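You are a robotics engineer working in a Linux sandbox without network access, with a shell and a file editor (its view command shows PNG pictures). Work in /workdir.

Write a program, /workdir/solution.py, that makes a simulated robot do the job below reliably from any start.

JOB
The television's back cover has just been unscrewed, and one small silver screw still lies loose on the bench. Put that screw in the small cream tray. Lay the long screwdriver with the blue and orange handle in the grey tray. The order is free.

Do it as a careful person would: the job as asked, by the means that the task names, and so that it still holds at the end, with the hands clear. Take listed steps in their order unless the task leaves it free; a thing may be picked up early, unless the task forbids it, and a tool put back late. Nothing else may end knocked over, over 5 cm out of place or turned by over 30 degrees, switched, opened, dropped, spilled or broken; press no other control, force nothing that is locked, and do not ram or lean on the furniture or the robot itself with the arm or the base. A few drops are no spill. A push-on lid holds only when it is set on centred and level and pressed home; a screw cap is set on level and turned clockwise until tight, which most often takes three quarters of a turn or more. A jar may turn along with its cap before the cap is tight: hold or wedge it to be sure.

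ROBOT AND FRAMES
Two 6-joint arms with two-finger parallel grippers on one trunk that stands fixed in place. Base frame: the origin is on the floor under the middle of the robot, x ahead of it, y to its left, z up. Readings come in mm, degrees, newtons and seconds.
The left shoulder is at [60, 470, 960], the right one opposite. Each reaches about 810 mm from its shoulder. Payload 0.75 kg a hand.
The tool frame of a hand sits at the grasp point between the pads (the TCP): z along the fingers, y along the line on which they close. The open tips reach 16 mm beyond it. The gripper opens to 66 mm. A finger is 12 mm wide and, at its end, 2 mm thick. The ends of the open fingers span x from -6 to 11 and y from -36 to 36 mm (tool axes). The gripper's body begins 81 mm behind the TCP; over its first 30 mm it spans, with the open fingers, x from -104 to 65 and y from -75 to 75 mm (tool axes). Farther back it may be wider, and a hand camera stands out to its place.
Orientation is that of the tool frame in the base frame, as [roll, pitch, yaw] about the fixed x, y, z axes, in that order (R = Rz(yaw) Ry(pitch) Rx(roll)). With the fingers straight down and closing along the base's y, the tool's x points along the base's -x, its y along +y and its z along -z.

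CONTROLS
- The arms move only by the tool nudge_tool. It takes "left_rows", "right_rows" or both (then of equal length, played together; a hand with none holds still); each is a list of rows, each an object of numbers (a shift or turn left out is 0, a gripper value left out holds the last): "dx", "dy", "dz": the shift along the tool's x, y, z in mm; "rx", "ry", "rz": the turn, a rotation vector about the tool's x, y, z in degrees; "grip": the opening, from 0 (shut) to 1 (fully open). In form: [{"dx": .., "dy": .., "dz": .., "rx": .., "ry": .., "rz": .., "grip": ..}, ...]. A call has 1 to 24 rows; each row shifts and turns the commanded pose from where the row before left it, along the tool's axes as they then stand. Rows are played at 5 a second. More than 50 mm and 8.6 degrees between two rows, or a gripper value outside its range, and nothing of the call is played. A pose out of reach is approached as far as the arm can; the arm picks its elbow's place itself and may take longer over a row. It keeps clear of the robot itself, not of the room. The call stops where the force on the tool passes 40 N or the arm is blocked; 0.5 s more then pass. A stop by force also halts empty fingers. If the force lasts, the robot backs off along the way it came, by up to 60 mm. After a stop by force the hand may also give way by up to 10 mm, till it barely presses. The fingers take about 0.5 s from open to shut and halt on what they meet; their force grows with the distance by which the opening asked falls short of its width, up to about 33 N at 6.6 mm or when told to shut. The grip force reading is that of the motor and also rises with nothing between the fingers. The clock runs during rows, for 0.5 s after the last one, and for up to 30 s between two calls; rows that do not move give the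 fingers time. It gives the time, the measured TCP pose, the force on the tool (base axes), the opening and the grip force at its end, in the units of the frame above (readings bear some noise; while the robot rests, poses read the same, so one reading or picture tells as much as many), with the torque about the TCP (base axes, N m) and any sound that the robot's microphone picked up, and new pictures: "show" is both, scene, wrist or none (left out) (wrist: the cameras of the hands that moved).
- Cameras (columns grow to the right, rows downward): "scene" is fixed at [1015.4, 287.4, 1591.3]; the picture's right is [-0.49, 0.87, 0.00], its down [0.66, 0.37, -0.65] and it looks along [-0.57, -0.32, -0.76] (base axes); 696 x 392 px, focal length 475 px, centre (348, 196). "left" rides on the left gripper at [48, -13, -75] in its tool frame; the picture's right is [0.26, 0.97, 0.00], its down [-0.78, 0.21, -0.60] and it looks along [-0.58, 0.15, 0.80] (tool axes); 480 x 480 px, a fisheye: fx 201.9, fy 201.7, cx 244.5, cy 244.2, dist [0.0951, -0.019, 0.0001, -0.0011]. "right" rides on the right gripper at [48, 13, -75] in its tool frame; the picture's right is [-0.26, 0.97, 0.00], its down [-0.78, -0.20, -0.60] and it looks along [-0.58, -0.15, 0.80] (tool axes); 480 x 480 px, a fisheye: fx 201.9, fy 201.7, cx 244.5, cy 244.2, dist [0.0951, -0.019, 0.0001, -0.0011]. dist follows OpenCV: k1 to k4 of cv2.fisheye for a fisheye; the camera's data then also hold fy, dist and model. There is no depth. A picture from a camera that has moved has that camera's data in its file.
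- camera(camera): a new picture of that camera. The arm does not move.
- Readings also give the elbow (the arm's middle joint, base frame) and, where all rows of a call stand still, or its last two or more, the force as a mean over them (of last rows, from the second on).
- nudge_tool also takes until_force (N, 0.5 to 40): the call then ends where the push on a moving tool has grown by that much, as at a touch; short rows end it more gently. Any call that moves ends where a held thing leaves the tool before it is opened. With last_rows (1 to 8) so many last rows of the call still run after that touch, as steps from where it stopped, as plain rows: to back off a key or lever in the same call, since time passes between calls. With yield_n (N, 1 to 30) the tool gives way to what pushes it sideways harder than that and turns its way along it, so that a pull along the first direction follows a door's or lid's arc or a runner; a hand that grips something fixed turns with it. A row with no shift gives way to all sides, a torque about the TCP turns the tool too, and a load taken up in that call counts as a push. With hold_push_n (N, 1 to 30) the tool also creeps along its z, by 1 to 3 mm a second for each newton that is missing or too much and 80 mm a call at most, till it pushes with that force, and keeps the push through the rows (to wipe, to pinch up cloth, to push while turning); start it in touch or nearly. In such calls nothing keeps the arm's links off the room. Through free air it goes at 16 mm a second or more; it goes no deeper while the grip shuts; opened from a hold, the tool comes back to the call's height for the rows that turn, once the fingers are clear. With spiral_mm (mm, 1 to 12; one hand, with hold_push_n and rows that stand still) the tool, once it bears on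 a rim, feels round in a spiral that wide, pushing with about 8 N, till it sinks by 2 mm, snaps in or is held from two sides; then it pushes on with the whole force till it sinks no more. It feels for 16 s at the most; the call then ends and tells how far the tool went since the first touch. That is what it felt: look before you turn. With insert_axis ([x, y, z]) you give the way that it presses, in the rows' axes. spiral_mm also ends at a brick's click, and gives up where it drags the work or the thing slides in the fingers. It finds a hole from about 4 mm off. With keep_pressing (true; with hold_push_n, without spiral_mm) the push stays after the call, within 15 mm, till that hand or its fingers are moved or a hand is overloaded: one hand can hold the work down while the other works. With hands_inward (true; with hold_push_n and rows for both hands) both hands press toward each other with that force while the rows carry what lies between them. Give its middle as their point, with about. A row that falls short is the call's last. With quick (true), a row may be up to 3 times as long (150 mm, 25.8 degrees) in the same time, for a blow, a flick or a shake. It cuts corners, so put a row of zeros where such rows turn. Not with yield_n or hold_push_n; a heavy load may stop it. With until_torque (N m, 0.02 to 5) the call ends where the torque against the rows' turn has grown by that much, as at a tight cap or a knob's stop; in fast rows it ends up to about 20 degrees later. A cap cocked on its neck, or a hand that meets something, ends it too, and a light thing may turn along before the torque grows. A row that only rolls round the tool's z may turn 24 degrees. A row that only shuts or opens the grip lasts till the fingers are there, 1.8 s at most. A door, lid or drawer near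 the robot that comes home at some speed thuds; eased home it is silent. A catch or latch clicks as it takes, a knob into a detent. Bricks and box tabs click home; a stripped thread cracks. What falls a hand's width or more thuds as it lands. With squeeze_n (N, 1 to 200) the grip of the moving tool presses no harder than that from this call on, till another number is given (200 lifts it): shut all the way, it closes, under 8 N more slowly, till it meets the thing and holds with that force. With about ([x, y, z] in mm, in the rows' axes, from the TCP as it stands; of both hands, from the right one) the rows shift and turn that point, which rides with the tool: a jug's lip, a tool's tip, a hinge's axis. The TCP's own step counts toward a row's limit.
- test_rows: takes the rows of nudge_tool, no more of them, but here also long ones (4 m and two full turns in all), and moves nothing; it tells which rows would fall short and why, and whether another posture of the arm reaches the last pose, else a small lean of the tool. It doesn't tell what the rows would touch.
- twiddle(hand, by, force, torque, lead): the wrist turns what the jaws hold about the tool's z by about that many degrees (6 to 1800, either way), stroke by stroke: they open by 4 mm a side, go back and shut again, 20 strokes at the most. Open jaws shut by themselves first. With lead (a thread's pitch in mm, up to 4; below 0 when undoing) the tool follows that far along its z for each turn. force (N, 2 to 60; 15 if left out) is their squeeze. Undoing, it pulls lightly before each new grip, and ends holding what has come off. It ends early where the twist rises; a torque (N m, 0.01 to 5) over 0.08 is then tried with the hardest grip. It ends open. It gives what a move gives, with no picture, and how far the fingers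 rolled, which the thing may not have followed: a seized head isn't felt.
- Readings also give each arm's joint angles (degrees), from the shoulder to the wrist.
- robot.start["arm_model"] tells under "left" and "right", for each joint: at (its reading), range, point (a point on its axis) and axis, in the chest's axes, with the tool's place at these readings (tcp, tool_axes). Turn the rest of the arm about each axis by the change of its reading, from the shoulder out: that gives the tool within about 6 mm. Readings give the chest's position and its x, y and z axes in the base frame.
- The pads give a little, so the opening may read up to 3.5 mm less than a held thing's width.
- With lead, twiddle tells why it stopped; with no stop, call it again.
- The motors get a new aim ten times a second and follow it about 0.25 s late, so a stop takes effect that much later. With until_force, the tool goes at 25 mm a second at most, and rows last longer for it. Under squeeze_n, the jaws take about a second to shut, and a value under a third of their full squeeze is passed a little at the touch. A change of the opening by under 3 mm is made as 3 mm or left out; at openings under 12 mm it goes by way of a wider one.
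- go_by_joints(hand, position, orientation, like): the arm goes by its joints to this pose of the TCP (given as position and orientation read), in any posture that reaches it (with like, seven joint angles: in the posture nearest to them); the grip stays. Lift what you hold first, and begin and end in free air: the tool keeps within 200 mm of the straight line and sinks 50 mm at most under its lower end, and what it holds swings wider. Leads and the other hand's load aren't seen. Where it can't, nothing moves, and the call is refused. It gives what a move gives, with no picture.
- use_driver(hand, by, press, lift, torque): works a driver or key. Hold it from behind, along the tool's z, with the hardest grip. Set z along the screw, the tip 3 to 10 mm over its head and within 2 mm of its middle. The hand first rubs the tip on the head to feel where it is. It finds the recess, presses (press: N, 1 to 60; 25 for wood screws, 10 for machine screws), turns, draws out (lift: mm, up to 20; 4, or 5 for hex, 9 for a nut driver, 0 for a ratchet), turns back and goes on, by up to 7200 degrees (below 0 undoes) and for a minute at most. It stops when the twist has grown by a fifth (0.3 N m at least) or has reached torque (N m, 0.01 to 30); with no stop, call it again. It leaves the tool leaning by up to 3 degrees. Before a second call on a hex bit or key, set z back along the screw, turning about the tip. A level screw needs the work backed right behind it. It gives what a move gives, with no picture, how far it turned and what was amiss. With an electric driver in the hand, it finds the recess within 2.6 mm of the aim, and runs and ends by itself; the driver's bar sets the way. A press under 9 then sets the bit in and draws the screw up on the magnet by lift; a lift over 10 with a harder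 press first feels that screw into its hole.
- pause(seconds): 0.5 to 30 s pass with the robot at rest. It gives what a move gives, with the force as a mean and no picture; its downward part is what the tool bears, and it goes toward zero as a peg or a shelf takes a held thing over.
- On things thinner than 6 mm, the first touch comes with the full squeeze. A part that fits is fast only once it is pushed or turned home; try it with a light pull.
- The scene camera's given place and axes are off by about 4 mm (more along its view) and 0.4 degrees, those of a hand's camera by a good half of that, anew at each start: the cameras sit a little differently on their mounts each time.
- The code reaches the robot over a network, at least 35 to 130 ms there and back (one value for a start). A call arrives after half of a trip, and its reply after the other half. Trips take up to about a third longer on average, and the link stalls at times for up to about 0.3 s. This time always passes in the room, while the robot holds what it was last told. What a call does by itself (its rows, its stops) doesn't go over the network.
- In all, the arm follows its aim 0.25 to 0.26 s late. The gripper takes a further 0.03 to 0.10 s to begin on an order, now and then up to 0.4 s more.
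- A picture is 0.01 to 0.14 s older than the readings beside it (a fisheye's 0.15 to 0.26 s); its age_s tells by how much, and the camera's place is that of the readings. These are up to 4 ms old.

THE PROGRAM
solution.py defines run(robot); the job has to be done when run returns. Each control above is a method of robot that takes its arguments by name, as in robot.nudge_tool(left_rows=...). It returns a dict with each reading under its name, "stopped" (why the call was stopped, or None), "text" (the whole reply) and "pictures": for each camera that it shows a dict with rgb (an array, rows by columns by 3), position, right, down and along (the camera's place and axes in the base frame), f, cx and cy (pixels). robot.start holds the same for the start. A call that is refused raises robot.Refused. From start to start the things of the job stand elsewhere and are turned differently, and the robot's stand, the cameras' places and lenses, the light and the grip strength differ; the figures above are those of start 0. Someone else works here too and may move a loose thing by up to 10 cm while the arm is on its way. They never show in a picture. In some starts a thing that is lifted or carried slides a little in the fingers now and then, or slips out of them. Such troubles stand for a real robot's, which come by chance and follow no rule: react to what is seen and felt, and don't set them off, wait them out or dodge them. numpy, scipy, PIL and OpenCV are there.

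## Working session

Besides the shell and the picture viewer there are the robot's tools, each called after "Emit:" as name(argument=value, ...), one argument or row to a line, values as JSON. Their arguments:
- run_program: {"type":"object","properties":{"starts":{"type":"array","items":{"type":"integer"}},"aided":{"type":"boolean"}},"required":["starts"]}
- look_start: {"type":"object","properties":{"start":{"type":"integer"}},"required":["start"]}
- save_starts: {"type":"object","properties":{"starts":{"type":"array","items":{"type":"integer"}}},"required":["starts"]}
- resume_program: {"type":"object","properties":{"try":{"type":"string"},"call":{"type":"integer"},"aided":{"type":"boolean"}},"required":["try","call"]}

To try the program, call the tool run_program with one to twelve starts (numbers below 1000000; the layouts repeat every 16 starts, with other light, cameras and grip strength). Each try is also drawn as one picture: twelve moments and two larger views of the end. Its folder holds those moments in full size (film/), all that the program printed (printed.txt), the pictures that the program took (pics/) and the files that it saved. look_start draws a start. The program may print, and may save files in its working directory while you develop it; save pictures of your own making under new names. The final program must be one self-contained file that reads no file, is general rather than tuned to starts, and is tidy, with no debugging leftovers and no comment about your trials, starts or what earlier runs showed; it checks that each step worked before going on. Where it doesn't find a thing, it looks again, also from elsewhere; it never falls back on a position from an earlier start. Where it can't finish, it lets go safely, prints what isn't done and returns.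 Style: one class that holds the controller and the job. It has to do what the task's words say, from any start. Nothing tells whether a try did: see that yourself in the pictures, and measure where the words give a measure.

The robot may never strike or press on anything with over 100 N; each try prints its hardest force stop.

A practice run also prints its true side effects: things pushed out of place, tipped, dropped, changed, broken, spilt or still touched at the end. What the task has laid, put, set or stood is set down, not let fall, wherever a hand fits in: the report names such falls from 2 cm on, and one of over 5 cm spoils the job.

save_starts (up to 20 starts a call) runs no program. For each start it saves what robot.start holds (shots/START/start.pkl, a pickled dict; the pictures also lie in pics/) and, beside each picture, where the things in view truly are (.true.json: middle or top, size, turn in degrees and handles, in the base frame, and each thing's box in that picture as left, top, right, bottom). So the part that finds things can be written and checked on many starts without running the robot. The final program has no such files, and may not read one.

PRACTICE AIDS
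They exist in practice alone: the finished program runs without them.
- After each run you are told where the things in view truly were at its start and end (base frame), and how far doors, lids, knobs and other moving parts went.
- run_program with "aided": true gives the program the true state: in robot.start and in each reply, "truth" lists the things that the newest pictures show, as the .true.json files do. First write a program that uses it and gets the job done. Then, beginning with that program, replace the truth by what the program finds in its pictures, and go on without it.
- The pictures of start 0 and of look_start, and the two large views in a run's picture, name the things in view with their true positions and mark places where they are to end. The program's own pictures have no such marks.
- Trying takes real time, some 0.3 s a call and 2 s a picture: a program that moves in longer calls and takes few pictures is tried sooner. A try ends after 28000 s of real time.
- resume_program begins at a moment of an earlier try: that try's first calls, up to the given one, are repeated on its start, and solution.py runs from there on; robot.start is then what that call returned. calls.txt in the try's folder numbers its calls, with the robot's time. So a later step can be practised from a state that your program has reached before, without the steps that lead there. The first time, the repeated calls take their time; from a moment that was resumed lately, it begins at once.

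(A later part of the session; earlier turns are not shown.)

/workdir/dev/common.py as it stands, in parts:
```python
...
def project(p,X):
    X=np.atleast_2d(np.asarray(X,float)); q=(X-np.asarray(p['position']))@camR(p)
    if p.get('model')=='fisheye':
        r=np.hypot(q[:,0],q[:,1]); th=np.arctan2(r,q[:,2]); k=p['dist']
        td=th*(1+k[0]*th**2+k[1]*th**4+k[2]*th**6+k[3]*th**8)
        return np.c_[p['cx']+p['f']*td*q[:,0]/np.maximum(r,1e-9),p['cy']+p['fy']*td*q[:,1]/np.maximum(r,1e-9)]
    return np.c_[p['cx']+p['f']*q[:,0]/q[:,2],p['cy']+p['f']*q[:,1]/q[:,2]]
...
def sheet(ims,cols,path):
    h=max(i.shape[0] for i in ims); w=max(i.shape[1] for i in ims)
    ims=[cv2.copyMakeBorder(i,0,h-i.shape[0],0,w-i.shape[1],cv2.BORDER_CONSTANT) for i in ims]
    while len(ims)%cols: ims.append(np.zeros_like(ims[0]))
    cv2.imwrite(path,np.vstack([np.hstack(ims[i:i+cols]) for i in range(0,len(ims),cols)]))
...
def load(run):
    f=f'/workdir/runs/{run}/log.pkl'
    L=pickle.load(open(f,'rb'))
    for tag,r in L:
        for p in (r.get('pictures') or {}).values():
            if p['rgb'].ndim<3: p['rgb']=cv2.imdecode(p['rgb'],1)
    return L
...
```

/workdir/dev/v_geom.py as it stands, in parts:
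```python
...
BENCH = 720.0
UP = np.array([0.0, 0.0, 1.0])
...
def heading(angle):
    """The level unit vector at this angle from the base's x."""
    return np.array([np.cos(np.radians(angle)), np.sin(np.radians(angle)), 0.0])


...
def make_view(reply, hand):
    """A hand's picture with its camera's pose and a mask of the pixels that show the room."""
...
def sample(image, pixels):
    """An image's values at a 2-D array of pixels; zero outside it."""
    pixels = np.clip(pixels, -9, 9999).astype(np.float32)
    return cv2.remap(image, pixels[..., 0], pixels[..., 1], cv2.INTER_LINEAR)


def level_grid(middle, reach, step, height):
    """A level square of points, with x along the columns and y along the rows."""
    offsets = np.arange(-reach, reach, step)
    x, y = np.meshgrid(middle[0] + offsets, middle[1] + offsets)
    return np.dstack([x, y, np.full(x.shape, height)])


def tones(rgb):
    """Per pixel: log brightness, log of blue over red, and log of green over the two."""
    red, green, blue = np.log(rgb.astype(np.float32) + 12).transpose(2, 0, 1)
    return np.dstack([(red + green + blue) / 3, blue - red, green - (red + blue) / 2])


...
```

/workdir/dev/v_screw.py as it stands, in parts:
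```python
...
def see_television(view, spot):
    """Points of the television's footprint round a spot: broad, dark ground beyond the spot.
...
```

```bash
cd /workdir/dev && cat v_screw.py; cat faults_body.py; cat harness.py; cat tr.sh
```

```text
from v_driver import *
#CUT


# ------------------------------------------------------------------- screw

def measure_mark(marks, change, image, clear, step):
    """Shape and contrast of the mark in the middle of a window, or None if it is partly hidden."""
    middle = len(marks) // 2
    core = np.s_[middle - 5:middle + 6, middle - 5:middle + 6]
    peak = marks[core].max()
    labels, _ = ndimage.label(ndimage.binary_closing(marks > 0.4 * peak))
    blob = (labels == labels[core].flat[marks[core].argmax()]) & (labels > 0)
    gap = ndimage.distance_transform_edt(~blob) * step
    ring = (gap > 3.5) & (gap < 7)
    if blob.sum() < 10 or not ring.any() or not clear[gap < 1].all() or clear[ring].mean() < 0.6:
        return None
    ring &= clear
    offsets = (np.dstack(np.indices(marks.shape)[::-1]) - middle) * step
    axes = np.linalg.eigh(np.cov(offsets[blob].T))[1]
    across, along = (offsets[blob] @ axes).T
    length = np.ptp(along) + step
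    plane = np.c_[offsets[ring], np.ones(ring.sum())]
    ground = image[ring]
    uneven = ground[:, 0] - plane @ np.linalg.lstsq(plane, ground[:, 0], rcond=None)[0]
    return SimpleNamespace(
        offset=axes @ [across.mean(), (along.min() + along.max()) / 2], yaw=angle_of(axes[:, 1]),
        length=length, width=blob.sum() * step ** 2 / length, peak=peak, busy=uneven.std() / peak,
        colour=np.abs(change[blob][:, 1:].mean(axis=0)).sum(), ground=ground.mean(axis=0))


def see_screws(view, middle, reach, tray_place):
    """Marks within reach of a point that may be the screw, the likeliest first.

    The screw is a short, dark, colourless dash on plain ground. A mark's doubt tells how far it
    is from that, in units of the usual spread."""
    step, half = 0.7, 30
    grid = level_grid(middle, reach + half * step + 2, step, BENCH + 3)
    pixels = project(view, grid)
    clear = sample(view.clear, pixels) > 0
    image = blur(sample(view.tones, pixels), 0.8)
    coded = image * 80 + np.float32([-195, 128, 128])
    change = (coded - cv2.medianBlur(coded.clip(0, 255).astype(np.uint8), 27)) / 80
    marks = blur(np.maximum(-change[..., 0], 0.8 * change[..., 0]), 1.2) * clear
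    crest = blur(marks, 3.0)
    crest[np.linalg.norm(grid[..., :2] - middle[:2], axis=2) > reach] = 0
    bench = np.median(view.tones[view.clear > 0], axis=0)
    found = []
    for row, column in np.argwhere((crest == ndimage.maximum_filter(crest, 21)) & (crest > 0.06)):
        window = np.s_[row - half:row + half + 1, column - half:column + half + 1]
        mark = measure_mark(marks[window], change[window], image[window], clear[window], step)
        if mark is None:
            continue
        mark.position = grid[row, column] + [*mark.offset, 0.0]
        mark.in_tray = room_in(CREAM_TRAY, tray_place, mark.position) > 0
        brightness, blueness, _ = mark.ground - bench
        mark.doubt = np.linalg.norm([
            (mark.length - 17) / 2.5, (mark.width - 4.6) / 1.2, np.log(mark.peak / 0.48) / 0.3,
            mark.busy / 0.07, mark.colour / 0.05, min(0.0, brightness + 0.35) / 0.15,
            (blueness - 0.06) / 0.06 if mark.in_tray else blueness / 0.04])
        found.append(mark)
    return sorted(found, key=lambda mark: mark.doubt)


def fit_screw(view, screw, most_turn):
    """The screw's head, and its yaw from tip to head, from a close view near an earlier guess.

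    Head and shaft each have to show more detail than the ground round them."""
    step = 0.4
    grid = level_grid(screw.position, 40, step, BENCH + 3)
    pixels = project(view, grid)
    image = sample(view.tones, pixels)[..., 0]
    ground = ndimage.median_filter(image[::2, ::2], 15).repeat(2, axis=0).repeat(2, axis=1)
    detail = np.linalg.norm([*np.gradient(blur(image, 1.0), step), 0.3 * (image - ground)], axis=0)
    detail = detail / (detail + 0.08) * sample(view.clear, pixels)
    near = np.linalg.norm(grid - screw.position, axis=2) < 20
    fits = []
    for yaw in screw.yaw + np.arange(-most_turn, most_turn, 6):
        along, across, _ = np.moveaxis(level_grid([0, 0], 20, step, 0.0) @ turn(UP * yaw), 2, 0)
        head = np.hypot(along, across) - 4.0
        shaft = np.hypot(along - along.clip(-12.5, -6), across) - 2.2
        score = near
        for gap in (head, shaft):
            inside, ring = gap < 0, (np.minimum(head, shaft) > 0.8) & (gap < 3.5)
            kernel = inside / inside.sum() - ring / ring.sum()
            score = score * np.sqrt(cv2.filter2D(detail, -1, kernel).clip(0))
        fits.append(SimpleNamespace(position=grid.reshape(-1, 3)[score.argmax()], yaw=yaw,
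                                    score=score.max(), in_tray=screw.in_tray))
    return max(fits, key=lambda fit: fit.score)


# -------------------------------------------------------------- television

def see_television(view, spot):
    """Points of the television's footprint round a spot: broad, dark ground beyond the spot.

    What is dark on the robot's side of the spot is the floor."""
    grid = level_grid(spot, 190, 3.0, BENCH)
    pixels = project(view, grid)
    brightness, clear = sample(view.tones, pixels)[..., 0], sample(view.clear, pixels) > 0
    bench = np.percentile(view.tones[view.clear > 0][:, 0], 70)
    dark = clear & (brightness < bench - 1.05) & (grid[..., 0] > spot[0] - 20)
    return grid[ndimage.binary_opening(dark, np.ones((12, 12)))]
PLAN = {16: ((90, 31), 60), 17: ((60, -20), 75), 18: ((45, 31), 45), 19: ("wall", 30),
        20: ("stale", "stale_tray"), 21: ("wall_end", "stale"), 22: ("mid", "over"), 23: ("wall", 70),
        24: ("rim", "mid"), 25: ((70, 80), "side"), 26: ("wall", "tip"), 27: ("mid", "butt"), 28: ((30, -59), 55),
        29: ("rim", "over"), 30: ("stale_tray", "mid"), 31: ("mid", "over"), 32: ((200, 60), 72), 33: ((110, 0), "tip"), 34: ((170, 10), "butt"), 35: ((55, 60), "mid")}
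SH=[(100,-50),(-50,0),(0,50),(0,50),(0,50),(0,0),(0,0),(-100,-50),(0,0),(0,-50),(-50,50),(-50,0),(0,50),(0,50),(0,50),(0,50)]
_Worker = BenchWorker
class BenchWorker(_Worker):
    def __init__(self, robot):
        super().__init__(robot)
        st = robot.start
        key = sum(st['left_position']) + sum(st['right_position']) + st['left_force'][0]
        n = KEYS[min(KEYS, key=lambda k: abs(k - key))]
        self.sf, self.df = PLAN[n]
        self.corner = np.r_[np.add(SH[n % 16], (369, 193)), BENCH]
        print("FAULTS", self.sf, self.df)
    def drop(self, goal):
        self.travel(goal)
        self.robot.nudge_tool(**{self.hand + "_rows": [{"grip": 0.7}, {"dz": 0.0}]})
        self.play([{"grip": 0.0}, {"dz": 0.0}, {"dz": 0.0}])
    def pick_screw(self, mark):
        if self.sf == "stale":
            self.sf = None; mark.position = mark.position + [-60, 50, 0]; mark.pinch[:2] += [-60, 50]
        super().pick_screw(mark)
    def place_screw(self):
        f, self.sf = self.sf, None
        if f: self.rise(782)
        if isinstance(f, tuple):
            gap, yaw = f
            spot = self.corner + 170 * heading(31) + gap * heading(121) + UP
            near = spot + max(0, 125 - gap) * heading(121)
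            goal = tips_at(near, yaw, (0, 0)) if gap >= 125 else tips_at(spot, yaw, 30 * heading(211) * min(1, (125 - gap) / 60), 7)
            self.travel(at_height(goal, 782)); self.move(raised(goal, 24), 6.0, 4.0); self.lower(goal)
            self.open(12); self.rise(800); raise RuntimeError("laid by the TV")
        if f == "mid": self.drop(above((self.pose()[:2] * 0.5 + self.place[:2] * 0.5), 782, -20))
        if f == "rim":
            side = heading(self.place[2] + 90); side *= np.sign(side[0])
            self.drop(above(self.place[:2] + 38 * side[:2], 782, 0))
        if f in ("wall", "wall_end"):
            side = heading(self.place[2] + 90); side *= np.sign(side[0])
            goal = above(self.place[:2] + (58 if f == "wall" else 64) * side[:2], self.picked_at[2] + 1, wrap(self.place[2] + (90 if f == "wall_end" else 0), 180))
            self.travel(at_height(goal, 782)); self.move(at_height(goal, 766), 6.0, 4.0); self.lower(goal)
            self.open(12); self.rise(790); raise RuntimeError("laid by the wall")
        if f == "stale_tray": self.place = self.place + [50, -60, 20]
        super().place_screw()
    def pick_driver(self, driver, lean):
        if self.df == "stale":
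            self.df = None; driver.butt = driver.butt + [-60, -50, 0]
        if isinstance(self.df, int):
            by, self.df = self.df, None
            move = self.move
            def push(goal, pace=30.0, within=12.0):
                if pace == 5.0: goal = self.pose() + np.r_[by * heading(31) + 2 * UP, 0, 0, 0]
                move(goal, pace, within)
            self.move = push
            try: self.draw_out(driver)
            finally: self.move = move
            raise RuntimeError("pushed to the TV")
        super().pick_driver(driver, lean)
    def place_driver(self):
        f, self.df = self.df, None
        if f in ("mid", "over", "tip", "butt", "side"):
            self.rise(840); goal = self.plan_laying(False)
            if f == "mid": self.drop(at_height(self.pose() * 0.8 + goal * 0.2, 840))
            if f == "over": self.drop(at_height(goal + [8, 5, 0, 3, 0, 0], 840))
            if f == "side": goal[3] -= 25
            else: goal[:3] += heading(goal[3]) * (30 if f == "tip" else -30)
            self.travel(at_height(goal, 840)); self.move(at_height(goal, 800), 6.0, 4.0); self.lower(goal)
            self.open(42); return
        if f == "stale_tray": self.place = self.place + [50, -70, 10]
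        super().place_driver()


# ---- dev harness
import pickle, sys, traceback
_run = run
def run(robot):
    log = [("start", dict(robot.start, pictures={}))]
    out = open("trace.txt", "w")
    class Spy:
        start = robot.start
        Refused = robot.Refused
        def test_rows(self, **k):
            r = robot.test_rows(**k); print("    test_rows", r["text"][:90], file=out); return r
        def nudge_tool(self, **k):
            r = robot.nudge_tool(**k)
            h = "left" if "left_rows" in k else "right"
            tag = ">".join(f.name for f in traceback.extract_stack()[:-2] if f.filename == traceback.extract_stack()[-1].filename and f.name not in ("run", "work", "do_part", "attempt", "<lambda>", "step"))
            q = dict(r); q["pictures"] = {c: dict(p, rgb=cv2.imencode(".png", p["rgb"])[1]) for c, p in (r.get("pictures") or {}).items()}
            log.append((tag, q))
            print(len(log) - 1, r["t"], tag, pose_of(*hand_frame(r, h)).round(1).tolist(), "F", r[h + "_force"], "w", r[h + "_gripper_width"], r[h + "_gripper_force"], r["stopped"] or "", file=out)
            return r
    def spy(name, show):
        f = globals()[name]
        def g(*a, **k):
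            v = f(*a, **k); print("   ", name, show(v), file=out); return v
        globals()[name] = g
    R = lambda x, n=1: np.round(x, n).tolist()
    spy("see_tray", lambda f: f and (R(f.place), R(f.tilt), R(f.sides, 2)))
    spy("see_driver", lambda d: d and (R(d.butt + 130.5 * d.axis), R([angle_of(d.axis), d.pitch, d.misfit, d.fill])))
    spy("see_screws", lambda ms: [(R(m.position[:2]), R([m.yaw, m.doubt]), m.in_tray) for m in ms[:2]])
    spy("laying_pose", R)
    spy("fit_screw", lambda m: (R(m.position[:2]), R(m.yaw), R(m.score, 2)))
    try: _run(Spy())
    finally:
        pickle.dump(log, open("log.pkl", "wb")); out.close()
#!/bin/bash
# usage: tr.sh run from to
awk -v a=$2 -v b=$3 '/^[0-9]/{n=$1} n>=a&&n<=b' /workdir/runs/$1/trace.txt | sed 's/put_screw>//;s/lay_driver>//;s/>play//;s/>travel//;s/, /,/g' | cut -c1-${W:-150}
```

```bash
cd /workdir/dev && sed -n 95,205p v_ctrl.py
```

```text
            if self.held_width and self.width() < min(0.5 * self.held_width, self.held_width - 1):
                self.held_width, self.fell = None, True
                raise RuntimeError("the held thing slipped out")
            if self.reply["stopped"]:
                raise RuntimeError(self.reply["stopped"])

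    def step(self, goal, pace, rest=1):
        """Commands the change from the measured pose to a goal, at so many mm a row."""
        start = self.pose()
        change = make_pose(goal[:3], self.reachable_yaw(goal), goal[4:]) - start
        start[4:] -= self.tilts[self.hand]
        turning = abs(change[3]) + np.linalg.norm(change[4:])
        count = int(max(np.linalg.norm(change[:3]) / pace, turning / min(pace / 3, 7.5))) + 1
        poses = np.linspace(start, start + change, count + 1)
        self.play([row_between(*pair) for pair in zip(poses, poses[1:])] + [{"dz": 0.0}] * rest)

    def move(self, goal, pace=30.0, within=12.0):
        """Goes to a pose; friction leaves the hand short of it, so what is left is made up."""
        for _ in range(3):
            self.step(goal, pace)
            miss = np.linalg.norm(goal[:3] - self.pose()[:3])
            if miss < within:
                return
        if miss > within + 10:
            raise RuntimeError("a pose is out of reach")

    def rise(self, height):
        """Goes straight up to at least this height."""
        if self.pose()[2] < height:
            self.move(at_height(self.pose(), height), pace=12.0, within=8.0)

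    def travel(self, goal):
        """Goes to a pose in free air by way of the greater of the two heights."""
        self.rise(min(goal[2], BENCH + 170) - 10)
        pace = 15.0 if self.held_width else 30.0
        if self.pose()[2] > goal[2] + 30:
            self.move(at_height(goal, min(self.pose()[2], goal[2] + 70)), pace, within=30.0)
        self.move(goal, pace)

    def lower(self, goal, deeper=0.0):
        """Sinks to a pose, and so much deeper in short steps, till the hand bears on something.

        Gives how far above the pose it ends. Friction reads as a push too, so a touch is told by
        how much the push has grown since the hand last sank freely."""
        free, lag = MOST_FRICTION, 0.0
        while lag < 35.0 and self.pose()[2] > goal[2] - deeper + 0.7:
            here = self.pose()
            left = here[2] - goal[2]
            stride = min(np.clip(left - 3, 2.0, 6.0), left + deeper)
            aim = here + (0.6 if left > 3.5 else 0.0) * wrap(goal - here)
            self.step(at_height(aim, here[2] - stride), 4.0, rest=0)
            short = stride - (here[2] - self.pose()[2])
            lag += short
            held_back = short > min(0.7 * stride, 3.5)
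            if self.push() - free > (9.0 if not held_back else 6.0 if left > 6 else 2.5):
                self.ease()
                break
            if not held_back:
                free = min(self.push(), free + 1.0)
        return self.pose()[2] - goal[2]

    def ease(self):
        """Takes the hand's load off what it bears on, without lifting it clear."""
        height = self.pose()[2]
        for _ in range(8):
            if self.push() < -2.5 or self.pose()[2] > height + 0.25:
                return
            self.step(raised(self.pose(), np.clip(self.push() / 3 + 1, 1.5, 4.0)), 4.0, rest=0)

    def open(self, width):
        self.held_width = None
        self.play([{"grip": float(min(width / FULL_OPENING, 1.0))}, {"dz": 0.0}])

    def grasp(self, narrowest, widest):
        """Shuts the fingers and checks that what they hold has the width that it should have."""
        opening = self.width()
        self.attempt(self.play, [{"grip": 0.0}, {"dz": 0.0}, {"dz": 0.0}])
        width = self.width()
        if not narrowest < width < widest or self.reply[self.hand + "_gripper_force"] < 5:
            self.open(opening)
            raise RuntimeError(f"the fingers shut to {width:.1f} mm")
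        self.held_width, self.picked_at = width, self.pose()

    def look(self):
        """A view from the working hand once it is at rest."""
        self.play([{"dz": 0.0}], show="wrist")
        return tilted(make_view(self.reply, self.hand), [*self.tilts[self.hand], 0.0])

    def look_from(self, pose):
        self.travel(pose - np.r_[self.overreach(pose), 0.0, 0.0, 0.0])
        return self.look()

    # Trays

    def note_tray(self, view):
        """Takes the tray's place from a view, and gives the view set right by it, or None.

        The large tray also tells the hand's true tilt well enough to keep it."""
        if self.held_width and self.tray is GREY_TRAY:
            mask_handle(view, view.tcp[2] - GRIP_DEPTH)
        fit = see_tray(view, self.tray, self.place)
        if fit is None:
            return None
        self.place = fit.place
        if self.tray is GREY_TRAY:
            self.tilts[self.hand] = np.clip(self.tilts[self.hand] + fit.tilt, -7, 7)
        return tilted(view, [*fit.tilt, 0.0])

    def check_tray(self):
        """Whether the tray is seen from right above its place."""
        pose = above(self.place, BENCH + 100 + 1.6 * self.tray.height, SURVEYS[self.hand][0][3], 35)
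```

```bash
cd /workdir/dev && ls ../runs | tail; W=170 ./tr.sh 019_start18 140 215
```

```text
016_start18
017_start7
018_start16
018_start18
018_start19
018_start23
019_start16
019_start17
019_start18
019_start19
140 204.1 pick_driver>draw_out>push>move [411.0,0.9,774.5,110.8,14.2,-25.8] F [2.0,4.9,3.5] w 23.7 0.1 
141 205.2 pick_driver>draw_out>push>move [412.5,-5.1,770.0,110.7,13.7,-26.1] F [0.0,-0.3,2.7] w 23.7 0.0 
142 206.2 pick_driver>draw_out>lower [410.6,-7.7,761.8,110.7,12.9,-25.6] F [-6.0,-10.7,4.1] w 23.7 0.1 
143 207.2 pick_driver>draw_out>lower [410.5,-7.4,755.9,110.4,13.0,-25.7] F [-5.4,-10.0,5.1] w 23.7 0.1 
144 208.1 pick_driver>draw_out>lower [409.8,-6.8,748.2,110.8,13.2,-25.4] F [-8.4,-13.9,6.7] w 23.7 0.1 
145 209.1 pick_driver>draw_out>lower [411.1,-4.5,743.6,110.9,13.4,-25.5] F [-8.1,-14.1,6.3] w 23.7 0.0 
146 209.8 pick_driver>draw_out>lower [411.3,-4.4,742.0,110.9,13.4,-25.6] F [-6.8,-10.3,6.3] w 23.7 0.0 
147 210.6 pick_driver>draw_out>lower [411.3,-4.5,741.3,110.9,13.4,-25.5] F [-7.7,-12.4,6.6] w 23.7 0.1 
148 211.9 pick_driver>draw_out>grasp [413.0,-3.3,741.7,110.5,13.7,-26.1] F [-0.7,-0.8,5.3] w 4.6 33.4 
149 214.7 pick_driver>draw_out>push>move [447.6,20.9,741.7,110.7,13.8,-25.9] F [-13.5,-17.9,5.5] w 4.6 33.3 
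150 215.8 pick_driver>draw_out>open [447.9,20.9,741.8,110.8,13.8,-25.8] F [-10.7,-15.1,5.2] w 23.7 0.2 
151 218.0 withdraw>rise>move [444.8,16.6,791.3,111.1,12.0,-24.4] F [3.8,5.8,-8.7] w 23.7 0.0 
152 219.5 withdraw>rise>move [448.6,21.3,816.7,110.9,13.9,-25.9] F [10.6,14.9,-7.7] w 23.7 0.0 
153 220.6 withdraw>open [448.5,21.3,817.5,110.8,14.0,-25.9] F [10.9,18.9,-6.0] w 65.7 0.1 
154 222.6 find_tray>check_tray>look_from>rise>move [448.1,20.5,876.3,110.9,13.7,-25.7] F [-1.1,-1.7,-8.8] w 65.7 0.1 
155 225.5 find_tray>check_tray>look_from>move [466.1,-293.0,901.8,89.9,4.7,2.5] F [7.7,3.5,-5.0] w 65.7 0.0 
156 226.3 find_tray>check_tray>look_from>look [466.0,-293.0,902.0,89.9,4.8,2.5] F [6.4,3.2,-5.1] w 65.7 0.1 
    see_tray ([468.2,-332.4,85.7],[0.0,0.0],[0.62,0.63,0.66,0.72])
157 227.4 find_driver>look_from>move [466.1,-293.1,902.2,89.9,4.8,2.5] F [6.0,4.1,-4.8] w 65.7 0.0 
158 228.1 find_driver>look_from>look [466.1,-293.2,902.6,89.9,4.8,2.5] F [6.6,3.4,-4.1] w 65.7 0.1 
    see_driver ([471.7,31.7,736.8],[113.8,0.9,0.9,4.4])
159 230.6 find_driver>look_from>move [481.9,-66.9,902.8,113.5,3.0,0.8] F [-24.0,-22.8,-4.0] w 65.7 0.2 
160 231.5 find_driver>look_from>move [479.1,-62.7,890.4,113.9,2.6,1.7] F [-14.6,-14.0,0.1] w 65.7 0.1 
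161 232.3 find_driver>look_from>look [479.1,-62.6,890.4,113.9,2.7,1.6] F [-14.0,-13.9,-0.4] w 65.7 0.0 
    see_driver ([452.5,28.8,736.3],[112.2,0.6,0.7,5.1])
    test_rows every row is in reach
162 233.6 pick_driver>pick_driver>open [478.9,-60.7,886.9,114.1,2.6,2.2] F [9.9,9.9,4.4] w 47.7 0.0 
163 235.1 pick_driver>pick_driver>move [480.3,-52.4,800.4,112.4,6.2,-6.4] F [21.6,19.8,-5.8] w 47.7 0.1 
164 236.1 pick_driver>pick_driver>move [481.4,-47.6,818.1,112.0,7.2,-7.7] F [16.1,16.9,-5.1] w 47.7 0.1 
165 237.5 pick_driver>pick_driver>move [485.7,-43.0,817.2,112.0,8.8,-9.1] F [7.0,7.0,2.3] w 47.7 0.0 
166 238.8 pick_driver>pick_driver>move [482.5,-46.4,800.4,112.6,8.2,-8.3] F [1.0,0.5,3.5] w 47.7 0.0 
167 239.8 pick_driver>pick_driver>move [480.7,-49.5,789.5,112.4,7.4,-7.3] F [-17.8,-17.6,2.3] w 47.7 0.0 
168 240.5 pick_driver>pick_driver>check_driver>look [480.9,-49.4,789.6,112.3,7.4,-7.3] F [-17.3,-16.6,2.2] w 47.7 0.0 
    see_driver ([456.0,29.4,735.5],[111.5,0.2,0.9,4.7])
169 241.8 pick_driver>pick_driver>move [484.7,-49.9,779.7,111.1,6.6,-7.8] F [-14.6,-13.5,3.7] w 47.7 0.0 
170 242.7 pick_driver>pick_driver>lower [486.4,-47.4,775.5,111.1,7.0,-8.2] F [-4.8,-4.9,3.9] w 47.7 0.1 
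171 243.7 pick_driver>pick_driver>lower [484.8,-48.0,769.0,111.5,6.9,-7.7] F [-12.0,-12.4,4.1] w 47.7 0.0 
172 244.6 pick_driver>pick_driver>lower [484.8,-47.8,763.4,111.5,7.0,-7.8] F [-12.4,-12.2,6.2] w 47.7 0.1 
173 245.6 pick_driver>pick_driver>lower [485.6,-47.1,762.7,111.2,7.1,-8.1] F [-11.0,-9.8,13.0] w 47.7 0.1 
174 246.5 pick_driver>pick_driver>lower>ease [485.4,-47.1,762.8,111.1,7.1,-8.1] F [-26.1,-25.4,10.2] w 47.7 0.1 
175 247.5 pick_driver>pick_driver>lower>ease [485.4,-47.2,762.9,111.1,7.1,-8.0] F [-0.7,0.3,6.1] w 47.7 0.0 
176 248.2 pick_driver>pick_driver>lower>ease [485.2,-47.3,763.0,111.1,7.0,-8.0] F [-5.1,-4.5,3.7] w 47.7 0.0 
177 250.0 withdraw>rise>move [480.8,-52.0,793.1,111.4,5.4,-6.5] F [-0.4,-0.6,-7.6] w 47.7 0.1 
178 251.1 withdraw>rise>move [486.4,-45.9,818.5,111.4,7.2,-8.1] F [10.6,11.4,-5.4] w 47.7 0.1 
179 252.3 withdraw>open [486.4,-45.9,818.9,111.4,7.2,-8.2] F [13.9,14.3,-4.5] w 65.7 0.0 
180 254.3 find_tray>check_tray>look_from>rise>move [484.8,-47.8,876.3,111.3,6.9,-8.0] F [-0.5,0.3,-8.1] w 65.7 0.0 
181 256.8 find_tray>check_tray>look_from>move [470.5,-293.6,904.0,90.2,4.7,1.5] F [15.7,6.5,-2.5] w 65.7 0.1 
182 257.6 find_tray>check_tray>look_from>look [470.3,-293.7,904.0,90.2,4.7,1.6] F [15.3,7.6,-3.0] w 65.7 0.2 
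    see_tray ([468.8,-331.7,85.7],[0.1,-0.2],[0.6,0.62,0.64,0.71])
183 258.7 find_driver>look_from>move [470.1,-293.8,904.1,90.2,4.7,1.6] F [15.7,6.4,-2.7] w 65.7 0.0 
184 259.4 find_driver>look_from>look [470.0,-293.9,904.1,90.2,4.7,1.6] F [13.9,6.6,-3.0] w 65.7 0.1 
    see_driver ([472.0,31.7,737.0],[114.1,1.0,1.0,4.4])
185 261.9 find_driver>look_from>move [481.8,-65.6,902.5,113.8,2.8,1.3] F [-23.4,-22.5,-4.3] w 65.7 0.0 
186 262.8 find_driver>look_from>move [478.9,-62.8,891.1,114.0,2.4,2.2] F [-23.3,-22.8,-4.7] w 65.7 0.0 
187 263.6 find_driver>look_from>look [478.9,-62.6,891.2,114.1,2.4,2.2] F [-22.4,-21.4,-3.8] w 65.7 0.0 
    see_driver ([452.5,28.8,736.2],[112.6,0.6,0.6,5.1])
    test_rows every row is in reach
188 264.9 pick_driver>pick_driver>open [478.5,-62.2,891.0,114.1,2.4,2.2] F [3.0,2.0,3.3] w 47.7 0.1 
189 266.4 pick_driver>pick_driver>move [479.0,-50.0,798.4,112.7,6.3,-6.2] F [21.8,20.2,-4.4] w 47.7 0.1 
190 267.6 pick_driver>pick_driver>move [481.1,-47.4,818.5,112.6,7.7,-7.5] F [21.3,19.4,-3.4] w 47.7 0.1 
191 268.9 pick_driver>pick_driver>move [485.9,-44.7,817.5,112.7,8.7,-8.7] F [-8.1,-7.6,3.8] w 47.7 0.0 
192 270.3 pick_driver>pick_driver>move [484.7,-47.4,795.5,112.4,7.7,-8.2] F [-1.8,-1.4,4.8] w 47.7 0.1 
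193 271.1 pick_driver>pick_driver>check_driver>look [484.7,-47.5,795.3,112.4,7.7,-8.2] F [-2.1,-1.5,4.1] w 47.7 0.0 
    see_driver ([456.0,29.5,735.6],[111.4,0.2,0.8,4.7])
194 272.5 pick_driver>pick_driver>move [482.8,-49.7,777.9,111.6,6.9,-7.3] F [-15.0,-13.8,4.2] w 47.7 0.0 
195 273.4 pick_driver>pick_driver>lower [484.5,-49.1,771.7,111.3,6.7,-7.5] F [-17.6,-16.0,3.9] w 47.7 0.1 
196 274.4 pick_driver>pick_driver>lower [486.4,-48.0,767.3,111.3,7.0,-7.9] F [-9.6,-10.0,4.2] w 47.7 0.0 
197 275.3 pick_driver>pick_driver>lower [487.1,-47.1,765.9,111.1,7.1,-8.2] F [-5.8,-6.2,9.9] w 47.7 0.1 
198 276.3 pick_driver>pick_driver>lower [487.4,-46.4,765.4,110.7,7.2,-8.4] F [-15.5,-15.4,13.1] w 47.7 0.1 
199 277.2 pick_driver>pick_driver>lower>ease [487.3,-46.5,765.4,110.7,7.1,-8.4] F [-15.6,-15.3,9.7] w 47.7 0.1 
200 278.2 pick_driver>pick_driver>lower>ease [487.0,-46.7,765.6,110.7,7.1,-8.3] F [-8.5,-8.6,6.6] w 47.7 0.1 
201 279.1 pick_driver>pick_driver>lower>ease [486.2,-47.1,765.7,111.2,7.0,-8.1] F [-1.2,-1.0,2.7] w 47.7 0.1 
202 280.9 withdraw>rise>move [479.4,-52.9,789.5,111.5,5.2,-6.0] F [1.4,2.1,-8.0] w 47.7 0.0 
203 282.3 withdraw>rise>move [485.0,-48.0,813.8,111.2,6.7,-7.7] F [3.6,3.9,-6.6] w 47.7 0.0 
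204 283.4 withdraw>open [486.6,-47.2,815.9,111.2,6.8,-8.1] F [-1.0,-2.9,-7.1] w 65.7 0.0 
205 285.4 find_tray>check_tray>look_from>rise>move [485.7,-48.4,877.3,111.1,6.7,-8.0] F [-1.8,-0.6,-7.2] w 65.7 0.1 
206 287.9 find_tray>check_tray>look_from>move [471.4,-293.7,905.8,90.1,4.6,2.0] F [16.7,7.0,-3.5] w 65.7 0.0 
207 288.7 find_tray>check_tray>look_from>look [471.2,-293.8,905.8,90.1,4.6,2.0] F [15.8,6.7,-2.2] w 65.7 0.1 
    see_tray ([467.6,-331.7,85.7],[-0.1,0.2],[0.62,0.64,0.7,0.73])
208 289.8 find_driver>look_from>move [471.0,-293.9,905.9,90.1,4.6,2.0] F [15.5,6.1,-3.1] w 65.7 0.1 
209 290.6 find_driver>look_from>look [470.9,-294.0,905.9,90.1,4.6,2.0] F [15.1,5.7,-2.6] w 65.7 0.1 
    see_driver ([471.5,32.6,736.7],[113.3,0.8,0.8,4.5])
210 293.0 find_driver>look_from>move [479.7,-61.3,901.5,113.2,3.1,0.7] F [-22.2,-22.1,-4.1] w 65.7 0.0 
211 293.7 find_driver>look_from>look [479.8,-61.2,901.5,113.3,3.1,0.7] F [-23.4,-21.3,-3.8] w 65.7 0.0 
    see_driver ([451.2,28.7,735.8],[112.7,0.5,0.6,5.1])
    test_rows every row is in reach
212 295.0 pick_driver>pick_driver>open [479.8,-60.9,900.4,113.3,3.1,0.7] F [8.5,6.5,5.1] w 47.7 0.0 
213 296.8 pick_driver>pick_driver>move [479.5,-51.6,801.8,112.9,6.2,-6.4] F [19.4,19.1,-3.9] w 47.7 0.1 
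214 297.7 pick_driver>pick_driver>move [481.4,-49.1,817.2,112.9,7.3,-7.9] F [19.0,18.4,-3.6] w 47.7 0.0 
215 299.1 pick_driver>pick_driver>move [485.2,-45.1,815.0,112.3,8.6,-9.2] F [5.8,4.5,3.5] w 47.7 0.1 
```

```bash
cd /workdir/dev && cat common.py; cat t25.py; grep -n "television\|tv" -i ../runs/019_start18/printed.txt | head; ls ../runs/019_start18 | head -20
```

```text
import numpy as np, cv2, json, pickle
from scipy.spatial.transform import Rotation as Rot
def camR(p): return np.array([p['right'],p['down'],p['along']],float).T
def project(p,X):
    X=np.atleast_2d(np.asarray(X,float)); q=(X-np.asarray(p['position']))@camR(p)
    if p.get('model')=='fisheye':
        r=np.hypot(q[:,0],q[:,1]); th=np.arctan2(r,q[:,2]); k=p['dist']
        td=th*(1+k[0]*th**2+k[1]*th**4+k[2]*th**6+k[3]*th**8)
        return np.c_[p['cx']+p['f']*td*q[:,0]/np.maximum(r,1e-9),p['cy']+p['fy']*td*q[:,1]/np.maximum(r,1e-9)]
    return np.c_[p['cx']+p['f']*q[:,0]/q[:,2],p['cy']+p['f']*q[:,1]/q[:,2]]
def rect(c,size,yaw,z,n=10):
    a=np.radians(yaw); u=np.array([np.cos(a),np.sin(a)]); v=np.array([-u[1],u[0]])
    C=[np.array(c[:2])+sx*size[0]/2*u+sy*size[1]/2*v for sx,sy in [(1,1),(-1,1),(-1,-1),(1,-1),(1,1)]]
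    P=np.vstack([np.linspace(C[i],C[i+1],n) for i in range(4)])
    return np.c_[P,np.full(len(P),z)]
def truth(s):
    T={}
    for t in json.load(open(f'/workdir/shots/{s}/pics/000_scene.true.json'))['things']:
        T[t['name']+('_top' if 'top' in t else '')]=t
    return T
def start(s): return pickle.load(open(f'/workdir/shots/{s}/start.pkl','rb'))
def sheet(ims,cols,path):
    h=max(i.shape[0] for i in ims); w=max(i.shape[1] for i in ims)
    ims=[cv2.copyMakeBorder(i,0,h-i.shape[0],0,w-i.shape[1],cv2.BORDER_CONSTANT) for i in ims]
    while len(ims)%cols: ims.append(np.zeros_like(ims[0]))
    cv2.imwrite(path,np.vstack([np.hstack(ims[i:i+cols]) for i in range(0,len(ims),cols)]))
import glob
def load(run):
    f=f'/workdir/runs/{run}/log.pkl'
    L=pickle.load(open(f,'rb'))
    for tag,r in L:
        for p in (r.get('pictures') or {}).values():
            if p['rgb'].ndim<3: p['rgb']=cv2.imdecode(p['rgb'],1)
    return L
def bgr(p,tag=None):
    im=np.ascontiguousarray(p['rgb'][:,:,::-1])
    if tag: cv2.putText(im,tag,(5,20),0,0.6,(0,255,255),2)
    return im
import sys,glob,time; sys.path.insert(0,'/workdir/dev')
from common import load, sheet
from v_screw import *
SH=[(100,-50),(-50,0),(0,50),(0,50),(0,50),(0,0),(0,0),(-100,-50),(0,0),(0,-50),(-50,50),(-50,0),(0,50),(0,50),(0,50),(0,50)]
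rows={'s2':[],'d1':[]}
for f in sorted(sum([glob.glob(f'/workdir/runs/{a}/log.pkl') for a in sys.argv[1:]],[])):
    run=f.split('/')[-2]; L=load(run); sh=np.array(SH[int(run[9:])%16]); out=[]; got=set()
    for n,(tag,r) in enumerate(L):
        for hand in (r.get('pictures') or {}):
            if hand=='scene': continue
            z=r[hand+'_position'][2]
            key='s2' if 'find_screw' in tag and z<880 else 'd1' if 'find_driver' in tag and z<900 and r[hand+'_position'][1]>-260 else None
            if key is None or key in got: continue
            got.add(key); v=make_view(r,hand)
            spot=np.r_[sh+((457,413) if key[0]=='s' else (446,-114)),BENCH]
            d=np.arange(30,170,10)+(60 if key=='s2' else 0)
            P=spot+d[:,None]*heading(-59 if key=='s2' else 31)
            b=np.percentile(v.tones[v.clear>0][:,0],70)
            rows[key].append(run[9:].ljust(4)+' b%.2f '%b+' '.join('%4.1f'%x for x in sample(v.tones,project(v,P[None]))[0,:,0]-b))
for k in rows:
    print(k,' '*7,' '.join('%4d'%x for x in np.arange(30,170,10)+(60 if k=='s2' else 0))); print(*rows[k],sep='\n')
2:Setback: laid by the TV
15:Setback: pushed to the TV
calls.txt
film
film.png
log.pkl
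pics
printed.txt
solution.py
trace.txt
```

```bash
cd /workdir/dev && cat > t26.py <<'EOF'
import sys; sys.path.insert(0,'/workdir/dev')
from common import load, sheet
from v_screw import *
SH=[(100,-50),(-50,0),(0,50),(0,50),(0,50),(0,0),(0,0),(-100,-50),(0,0),(0,-50),(-50,50),(-50,0),(0,50),(0,50),(0,50),(0,50)]
run=sys.argv[1]; L=load(run); ims=[]
corner=np.r_[np.add(SH[int(run[9:])%16],(369,193)),BENCH]
for n in map(int,sys.argv[2:]):
    tag,r=L[n]; hand=[h for h in r['pictures']][0]
    v=make_view(r,hand)
    im=v.rgb[:,:,::-1].copy()
    spot=v.tcp.copy(); spot[2]=BENCH
    tv=see_television(v,spot)
    for p in project(v,tv[::3]): cv2.circle(im,tuple(int(x) for x in p),0,(0,0,255),-1)
    for a in (31,-59):
        for p in project(v,corner+np.arange(0,400,5)[:,None]*heading(a)): cv2.circle(im,tuple(int(x) for x in p),1,(0,255,0),-1)
    ims.append(cv2.resize(im,None,fx=1.5,fy=1.5))
sheet(ims,2,'/workdir/dev/o.png')
EOF
python t26.py 019_start18 161 168
```

```text
(no output)
```

View /workdir/dev/o.png

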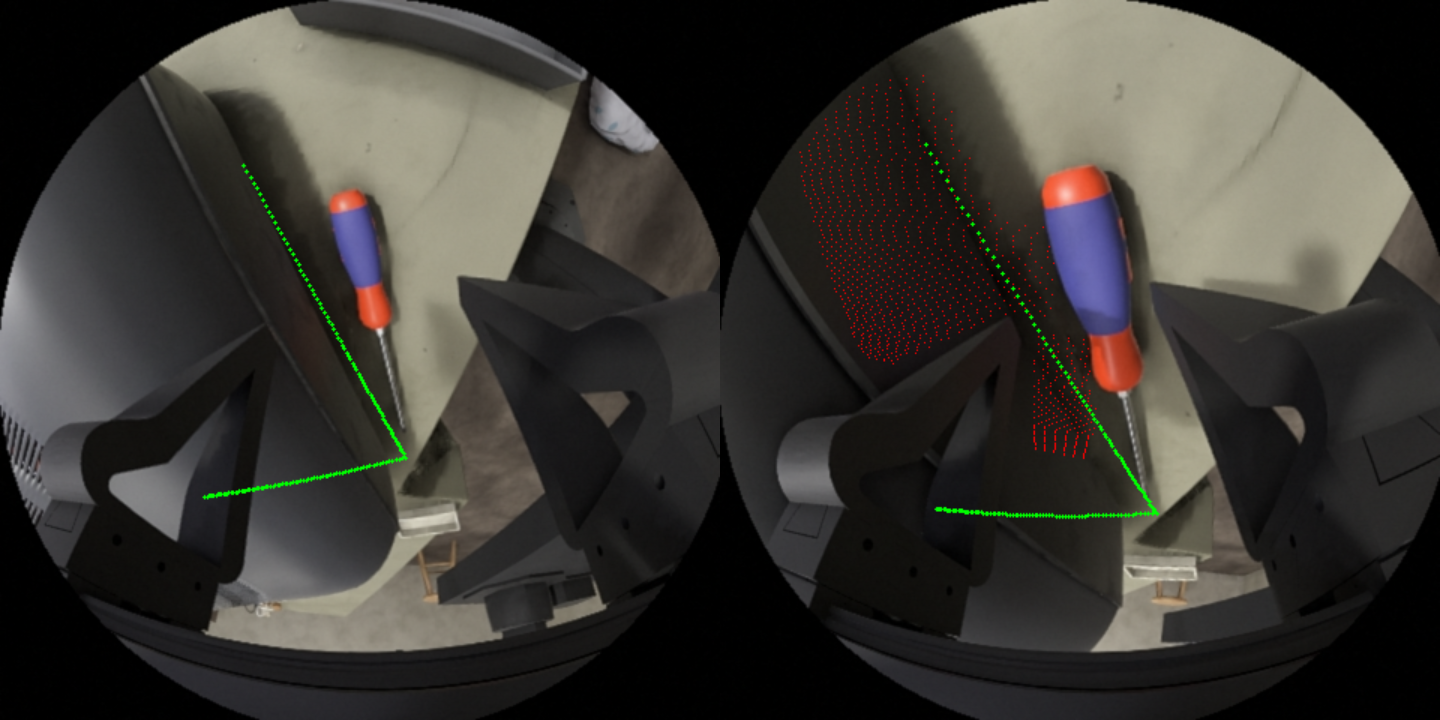

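```bash
cd /workdir/dev && cat > t27.py <<'EOF'
import sys,glob,time; sys.path.insert(0,'/workdir/dev')
from common import load, sheet
from v_screw import *
SH=[(100,-50),(-50,0),(0,50),(0,50),(0,50),(0,0),(0,0),(-100,-50),(0,0),(0,-50),(-50,50),(-50,0),(0,50),(0,50),(0,50),(0,50)]
def tv2(view, spot, pc, thr):
    grid = level_grid(spot, 190, 3.0, BENCH)
    pixels = project(view, grid)
    brightness, clear = sample(view.tones, pixels)[..., 0], sample(view.clear, pixels) > 0
    bench = np.percentile(brightness[clear], pc)
    dark = clear & (brightness < bench - thr) & (grid[..., 0] > spot[0] - 20)
    return grid[ndimage.binary_opening(dark, np.ones((12, 12)))], bench
for f in sorted(sum([glob.glob(f'/workdir/runs/{a}/log.pkl') for a in sys.argv[1:]],[])):
    run=f.split('/')[-2]; L=load(run); sh=np.array(SH[int(run[9:])%16]); got=set()
    corner=np.r_[sh+(369,193),BENCH]
    for n,(tag,r) in enumerate(L):
        for hand in (r.get('pictures') or {}):
            if hand=='scene': continue
            z=r[hand+'_position'][2]
            key='s2' if 'find_screw' in tag and z<880 else 'd1' if 'find_driver' in tag and z<905 and r[hand+'_position'][1]>-260 else None
            if key is None: continue
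            v=make_view(r,hand)
            spot=np.r_[v.tcp[:2],BENCH]
            nrm=heading(121 if key=='s2' else 211)
            true=(spot-corner)@nrm
            k=(key,round(true/25))
            if k in got: continue
            got.add(k)
            def gap(tv):
                if not len(tv): return '  none'
                d=tv-spot; along=np.abs(d@np.cross(UP,nrm))<90
                return '%6.0f'%((-(d@nrm))[along].min()-true) if along.any() else '   far'
            old=np.percentile(v.tones[v.clear>0][:,0],70)
            a=[tv2(v,spot,pc,th) for pc,th in ((85,1.05),(90,1.05),(95,1.05),(95,1.15))]
            print(run.ljust(14),key,str(n).ljust(4),'true %4.0f'%true,'old %.2f'%old,gap(see_television(v,spot)),*['| %.2f %s'%(b,gap(t)) for t,b in a])
EOF
python t27.py '01[4-9]*'
```

```text
018_start16    s2 13   true  152 old 5.39     -1 | 5.42     -2 | 5.43     -4 | 5.45     -4 | 5.45     -1
018_start16    d1 62   true  112 old 5.17     -9 | 5.34    -12 | 5.36    -12 | 5.39    -12 | 5.39    -11
018_start18    s2 12   true  124 old 5.11     14 | 5.15     10 | 5.16     10 | 5.22      5 | 5.22     11
018_start18    d1 61   true   94 old 4.93    -17 | 5.13    -21 | 5.15    -21 | 5.17    -23 | 5.17    -21
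018_start19    s2 13   true  141 old 5.16     10 | 5.19      8 | 5.20      4 | 5.30     -1 | 5.30      8
018_start19    d1 78   true  107 old 4.80     -7 | 5.00    -11 | 5.02    -14 | 5.04    -14 | 5.04    -11
018_start23    s2 13   true  118 old 5.41     17 | 5.44     15 | 5.46     14 | 5.48     12 | 5.48     17
018_start23    d1 56   true  112 old 5.16    -14 | 5.37    -17 | 5.39    -18 | 5.42    -19 | 5.42    -16
019_start16    s2 13   true  153 old 5.37     -0 | 5.40     -0 | 5.41     -0 | 5.42     -0 | 5.42     -0
019_start16    s2 53   true   83 old 5.31      1 | 5.39     -6 | 5.42     -7 | 5.44    -10 | 5.44     -3
019_start16    s2 56   true  127 old 5.42     11 | 5.45     11 | 5.46     11 | 5.47     11 | 5.47     14
019_start16    s2 58   true   94 old 5.38      6 | 5.44      3 | 5.45      3 | 5.46      2 | 5.46      8
019_start16    d1 109  true  113 old 5.18    -10 | 5.35    -14 | 5.37    -14 | 5.40    -14 | 5.40    -13
019_start16    d1 146  true   85 old 5.24    -17 | 5.40    -21 | 5.41    -21 | 5.44    -23 | 5.44    -19
019_start16    d1 179  true   97 old 5.18     -9 | 5.38    -14 | 5.40    -14 | 5.42    -16 | 5.42    -12
019_start17    s2 13   true  136 old 5.13    -13 | 5.17    -15 | 5.20    -16 | 5.30    -27 | 5.30    -16
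019_start17    s2 49   true   55 old 5.09    -10 | 5.14    -12 | 5.20    -15 | 5.25    -15 | 5.25    -12
019_start17    s2 51   true   68 old 4.86   none | 5.08   none | 5.14   none | 5.20   none | 5.20   none
019_start17    s2 73   true  379 old 5.22   none | 5.26   none | 5.27   none | 5.27   none | 5.27   none
019_start17    s2 216  true  479 old 5.18   none | 5.21   none | 5.22   none | 5.26   none | 5.26   none
019_start17    s2 237  true   32 old 5.00     72 | 5.06     52 | 5.10     39 | 5.17     39 | 5.17     52
019_start17    s2 415  true  185 old 5.05      8 | 5.21      6 | 5.22      6 | 5.34      5 | 5.34      6
019_start17    s2 437  true  139 old 5.16    -45 | 5.23    -47 | 5.25    -47 | 5.44    -65 | 5.44    -55
019_start17    d1 611  true  105 old 5.03    -19 | 5.23    -23 | 5.25    -25 | 5.29    -26 | 5.29    -23
019_start18    s2 12   true  127 old 5.11     20 | 5.15     13 | 5.16     13 | 5.23     13 | 5.23     15
019_start18    s2 49   true   39 old 4.88   none | 4.93   none | 4.95   none | 5.01   none | 5.01   none
019_start18    s2 61   true   19 old 4.84   none | 5.06     47 | 5.08     39 | 5.12     33 | 5.12   none
019_start18    d1 133  true   94 old 4.91    -17 | 5.11    -22 | 5.13    -22 | 5.15    -23 | 5.15    -21
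019_start18    d1 161  true   63 old 4.87   none | 5.10    -36 | 5.11    -36 | 5.12    -36 | 5.12    -36
019_start18    d1 211  true   62 old 4.93   none | 5.14    -37 | 5.15    -37 | 5.16    -38 | 5.16    -36
019_start19    s2 13   true  140 old 5.18      8 | 5.20      5 | 5.22      4 | 5.29     -0 | 5.29      8
019_start19    s2 51   true  136 old 5.13   none | 5.19   none | 5.22   none | 5.46    -54 | 5.46   none
019_start19    d1 127  true  104 old 4.83     -6 | 5.03    -10 | 5.04    -10 | 5.07    -13 | 5.07    -10
019_start19    d1 159  true   79 old 4.79    -12 | 5.01    -15 | 5.02    -16 | 5.04    -16 | 5.04    -13
```

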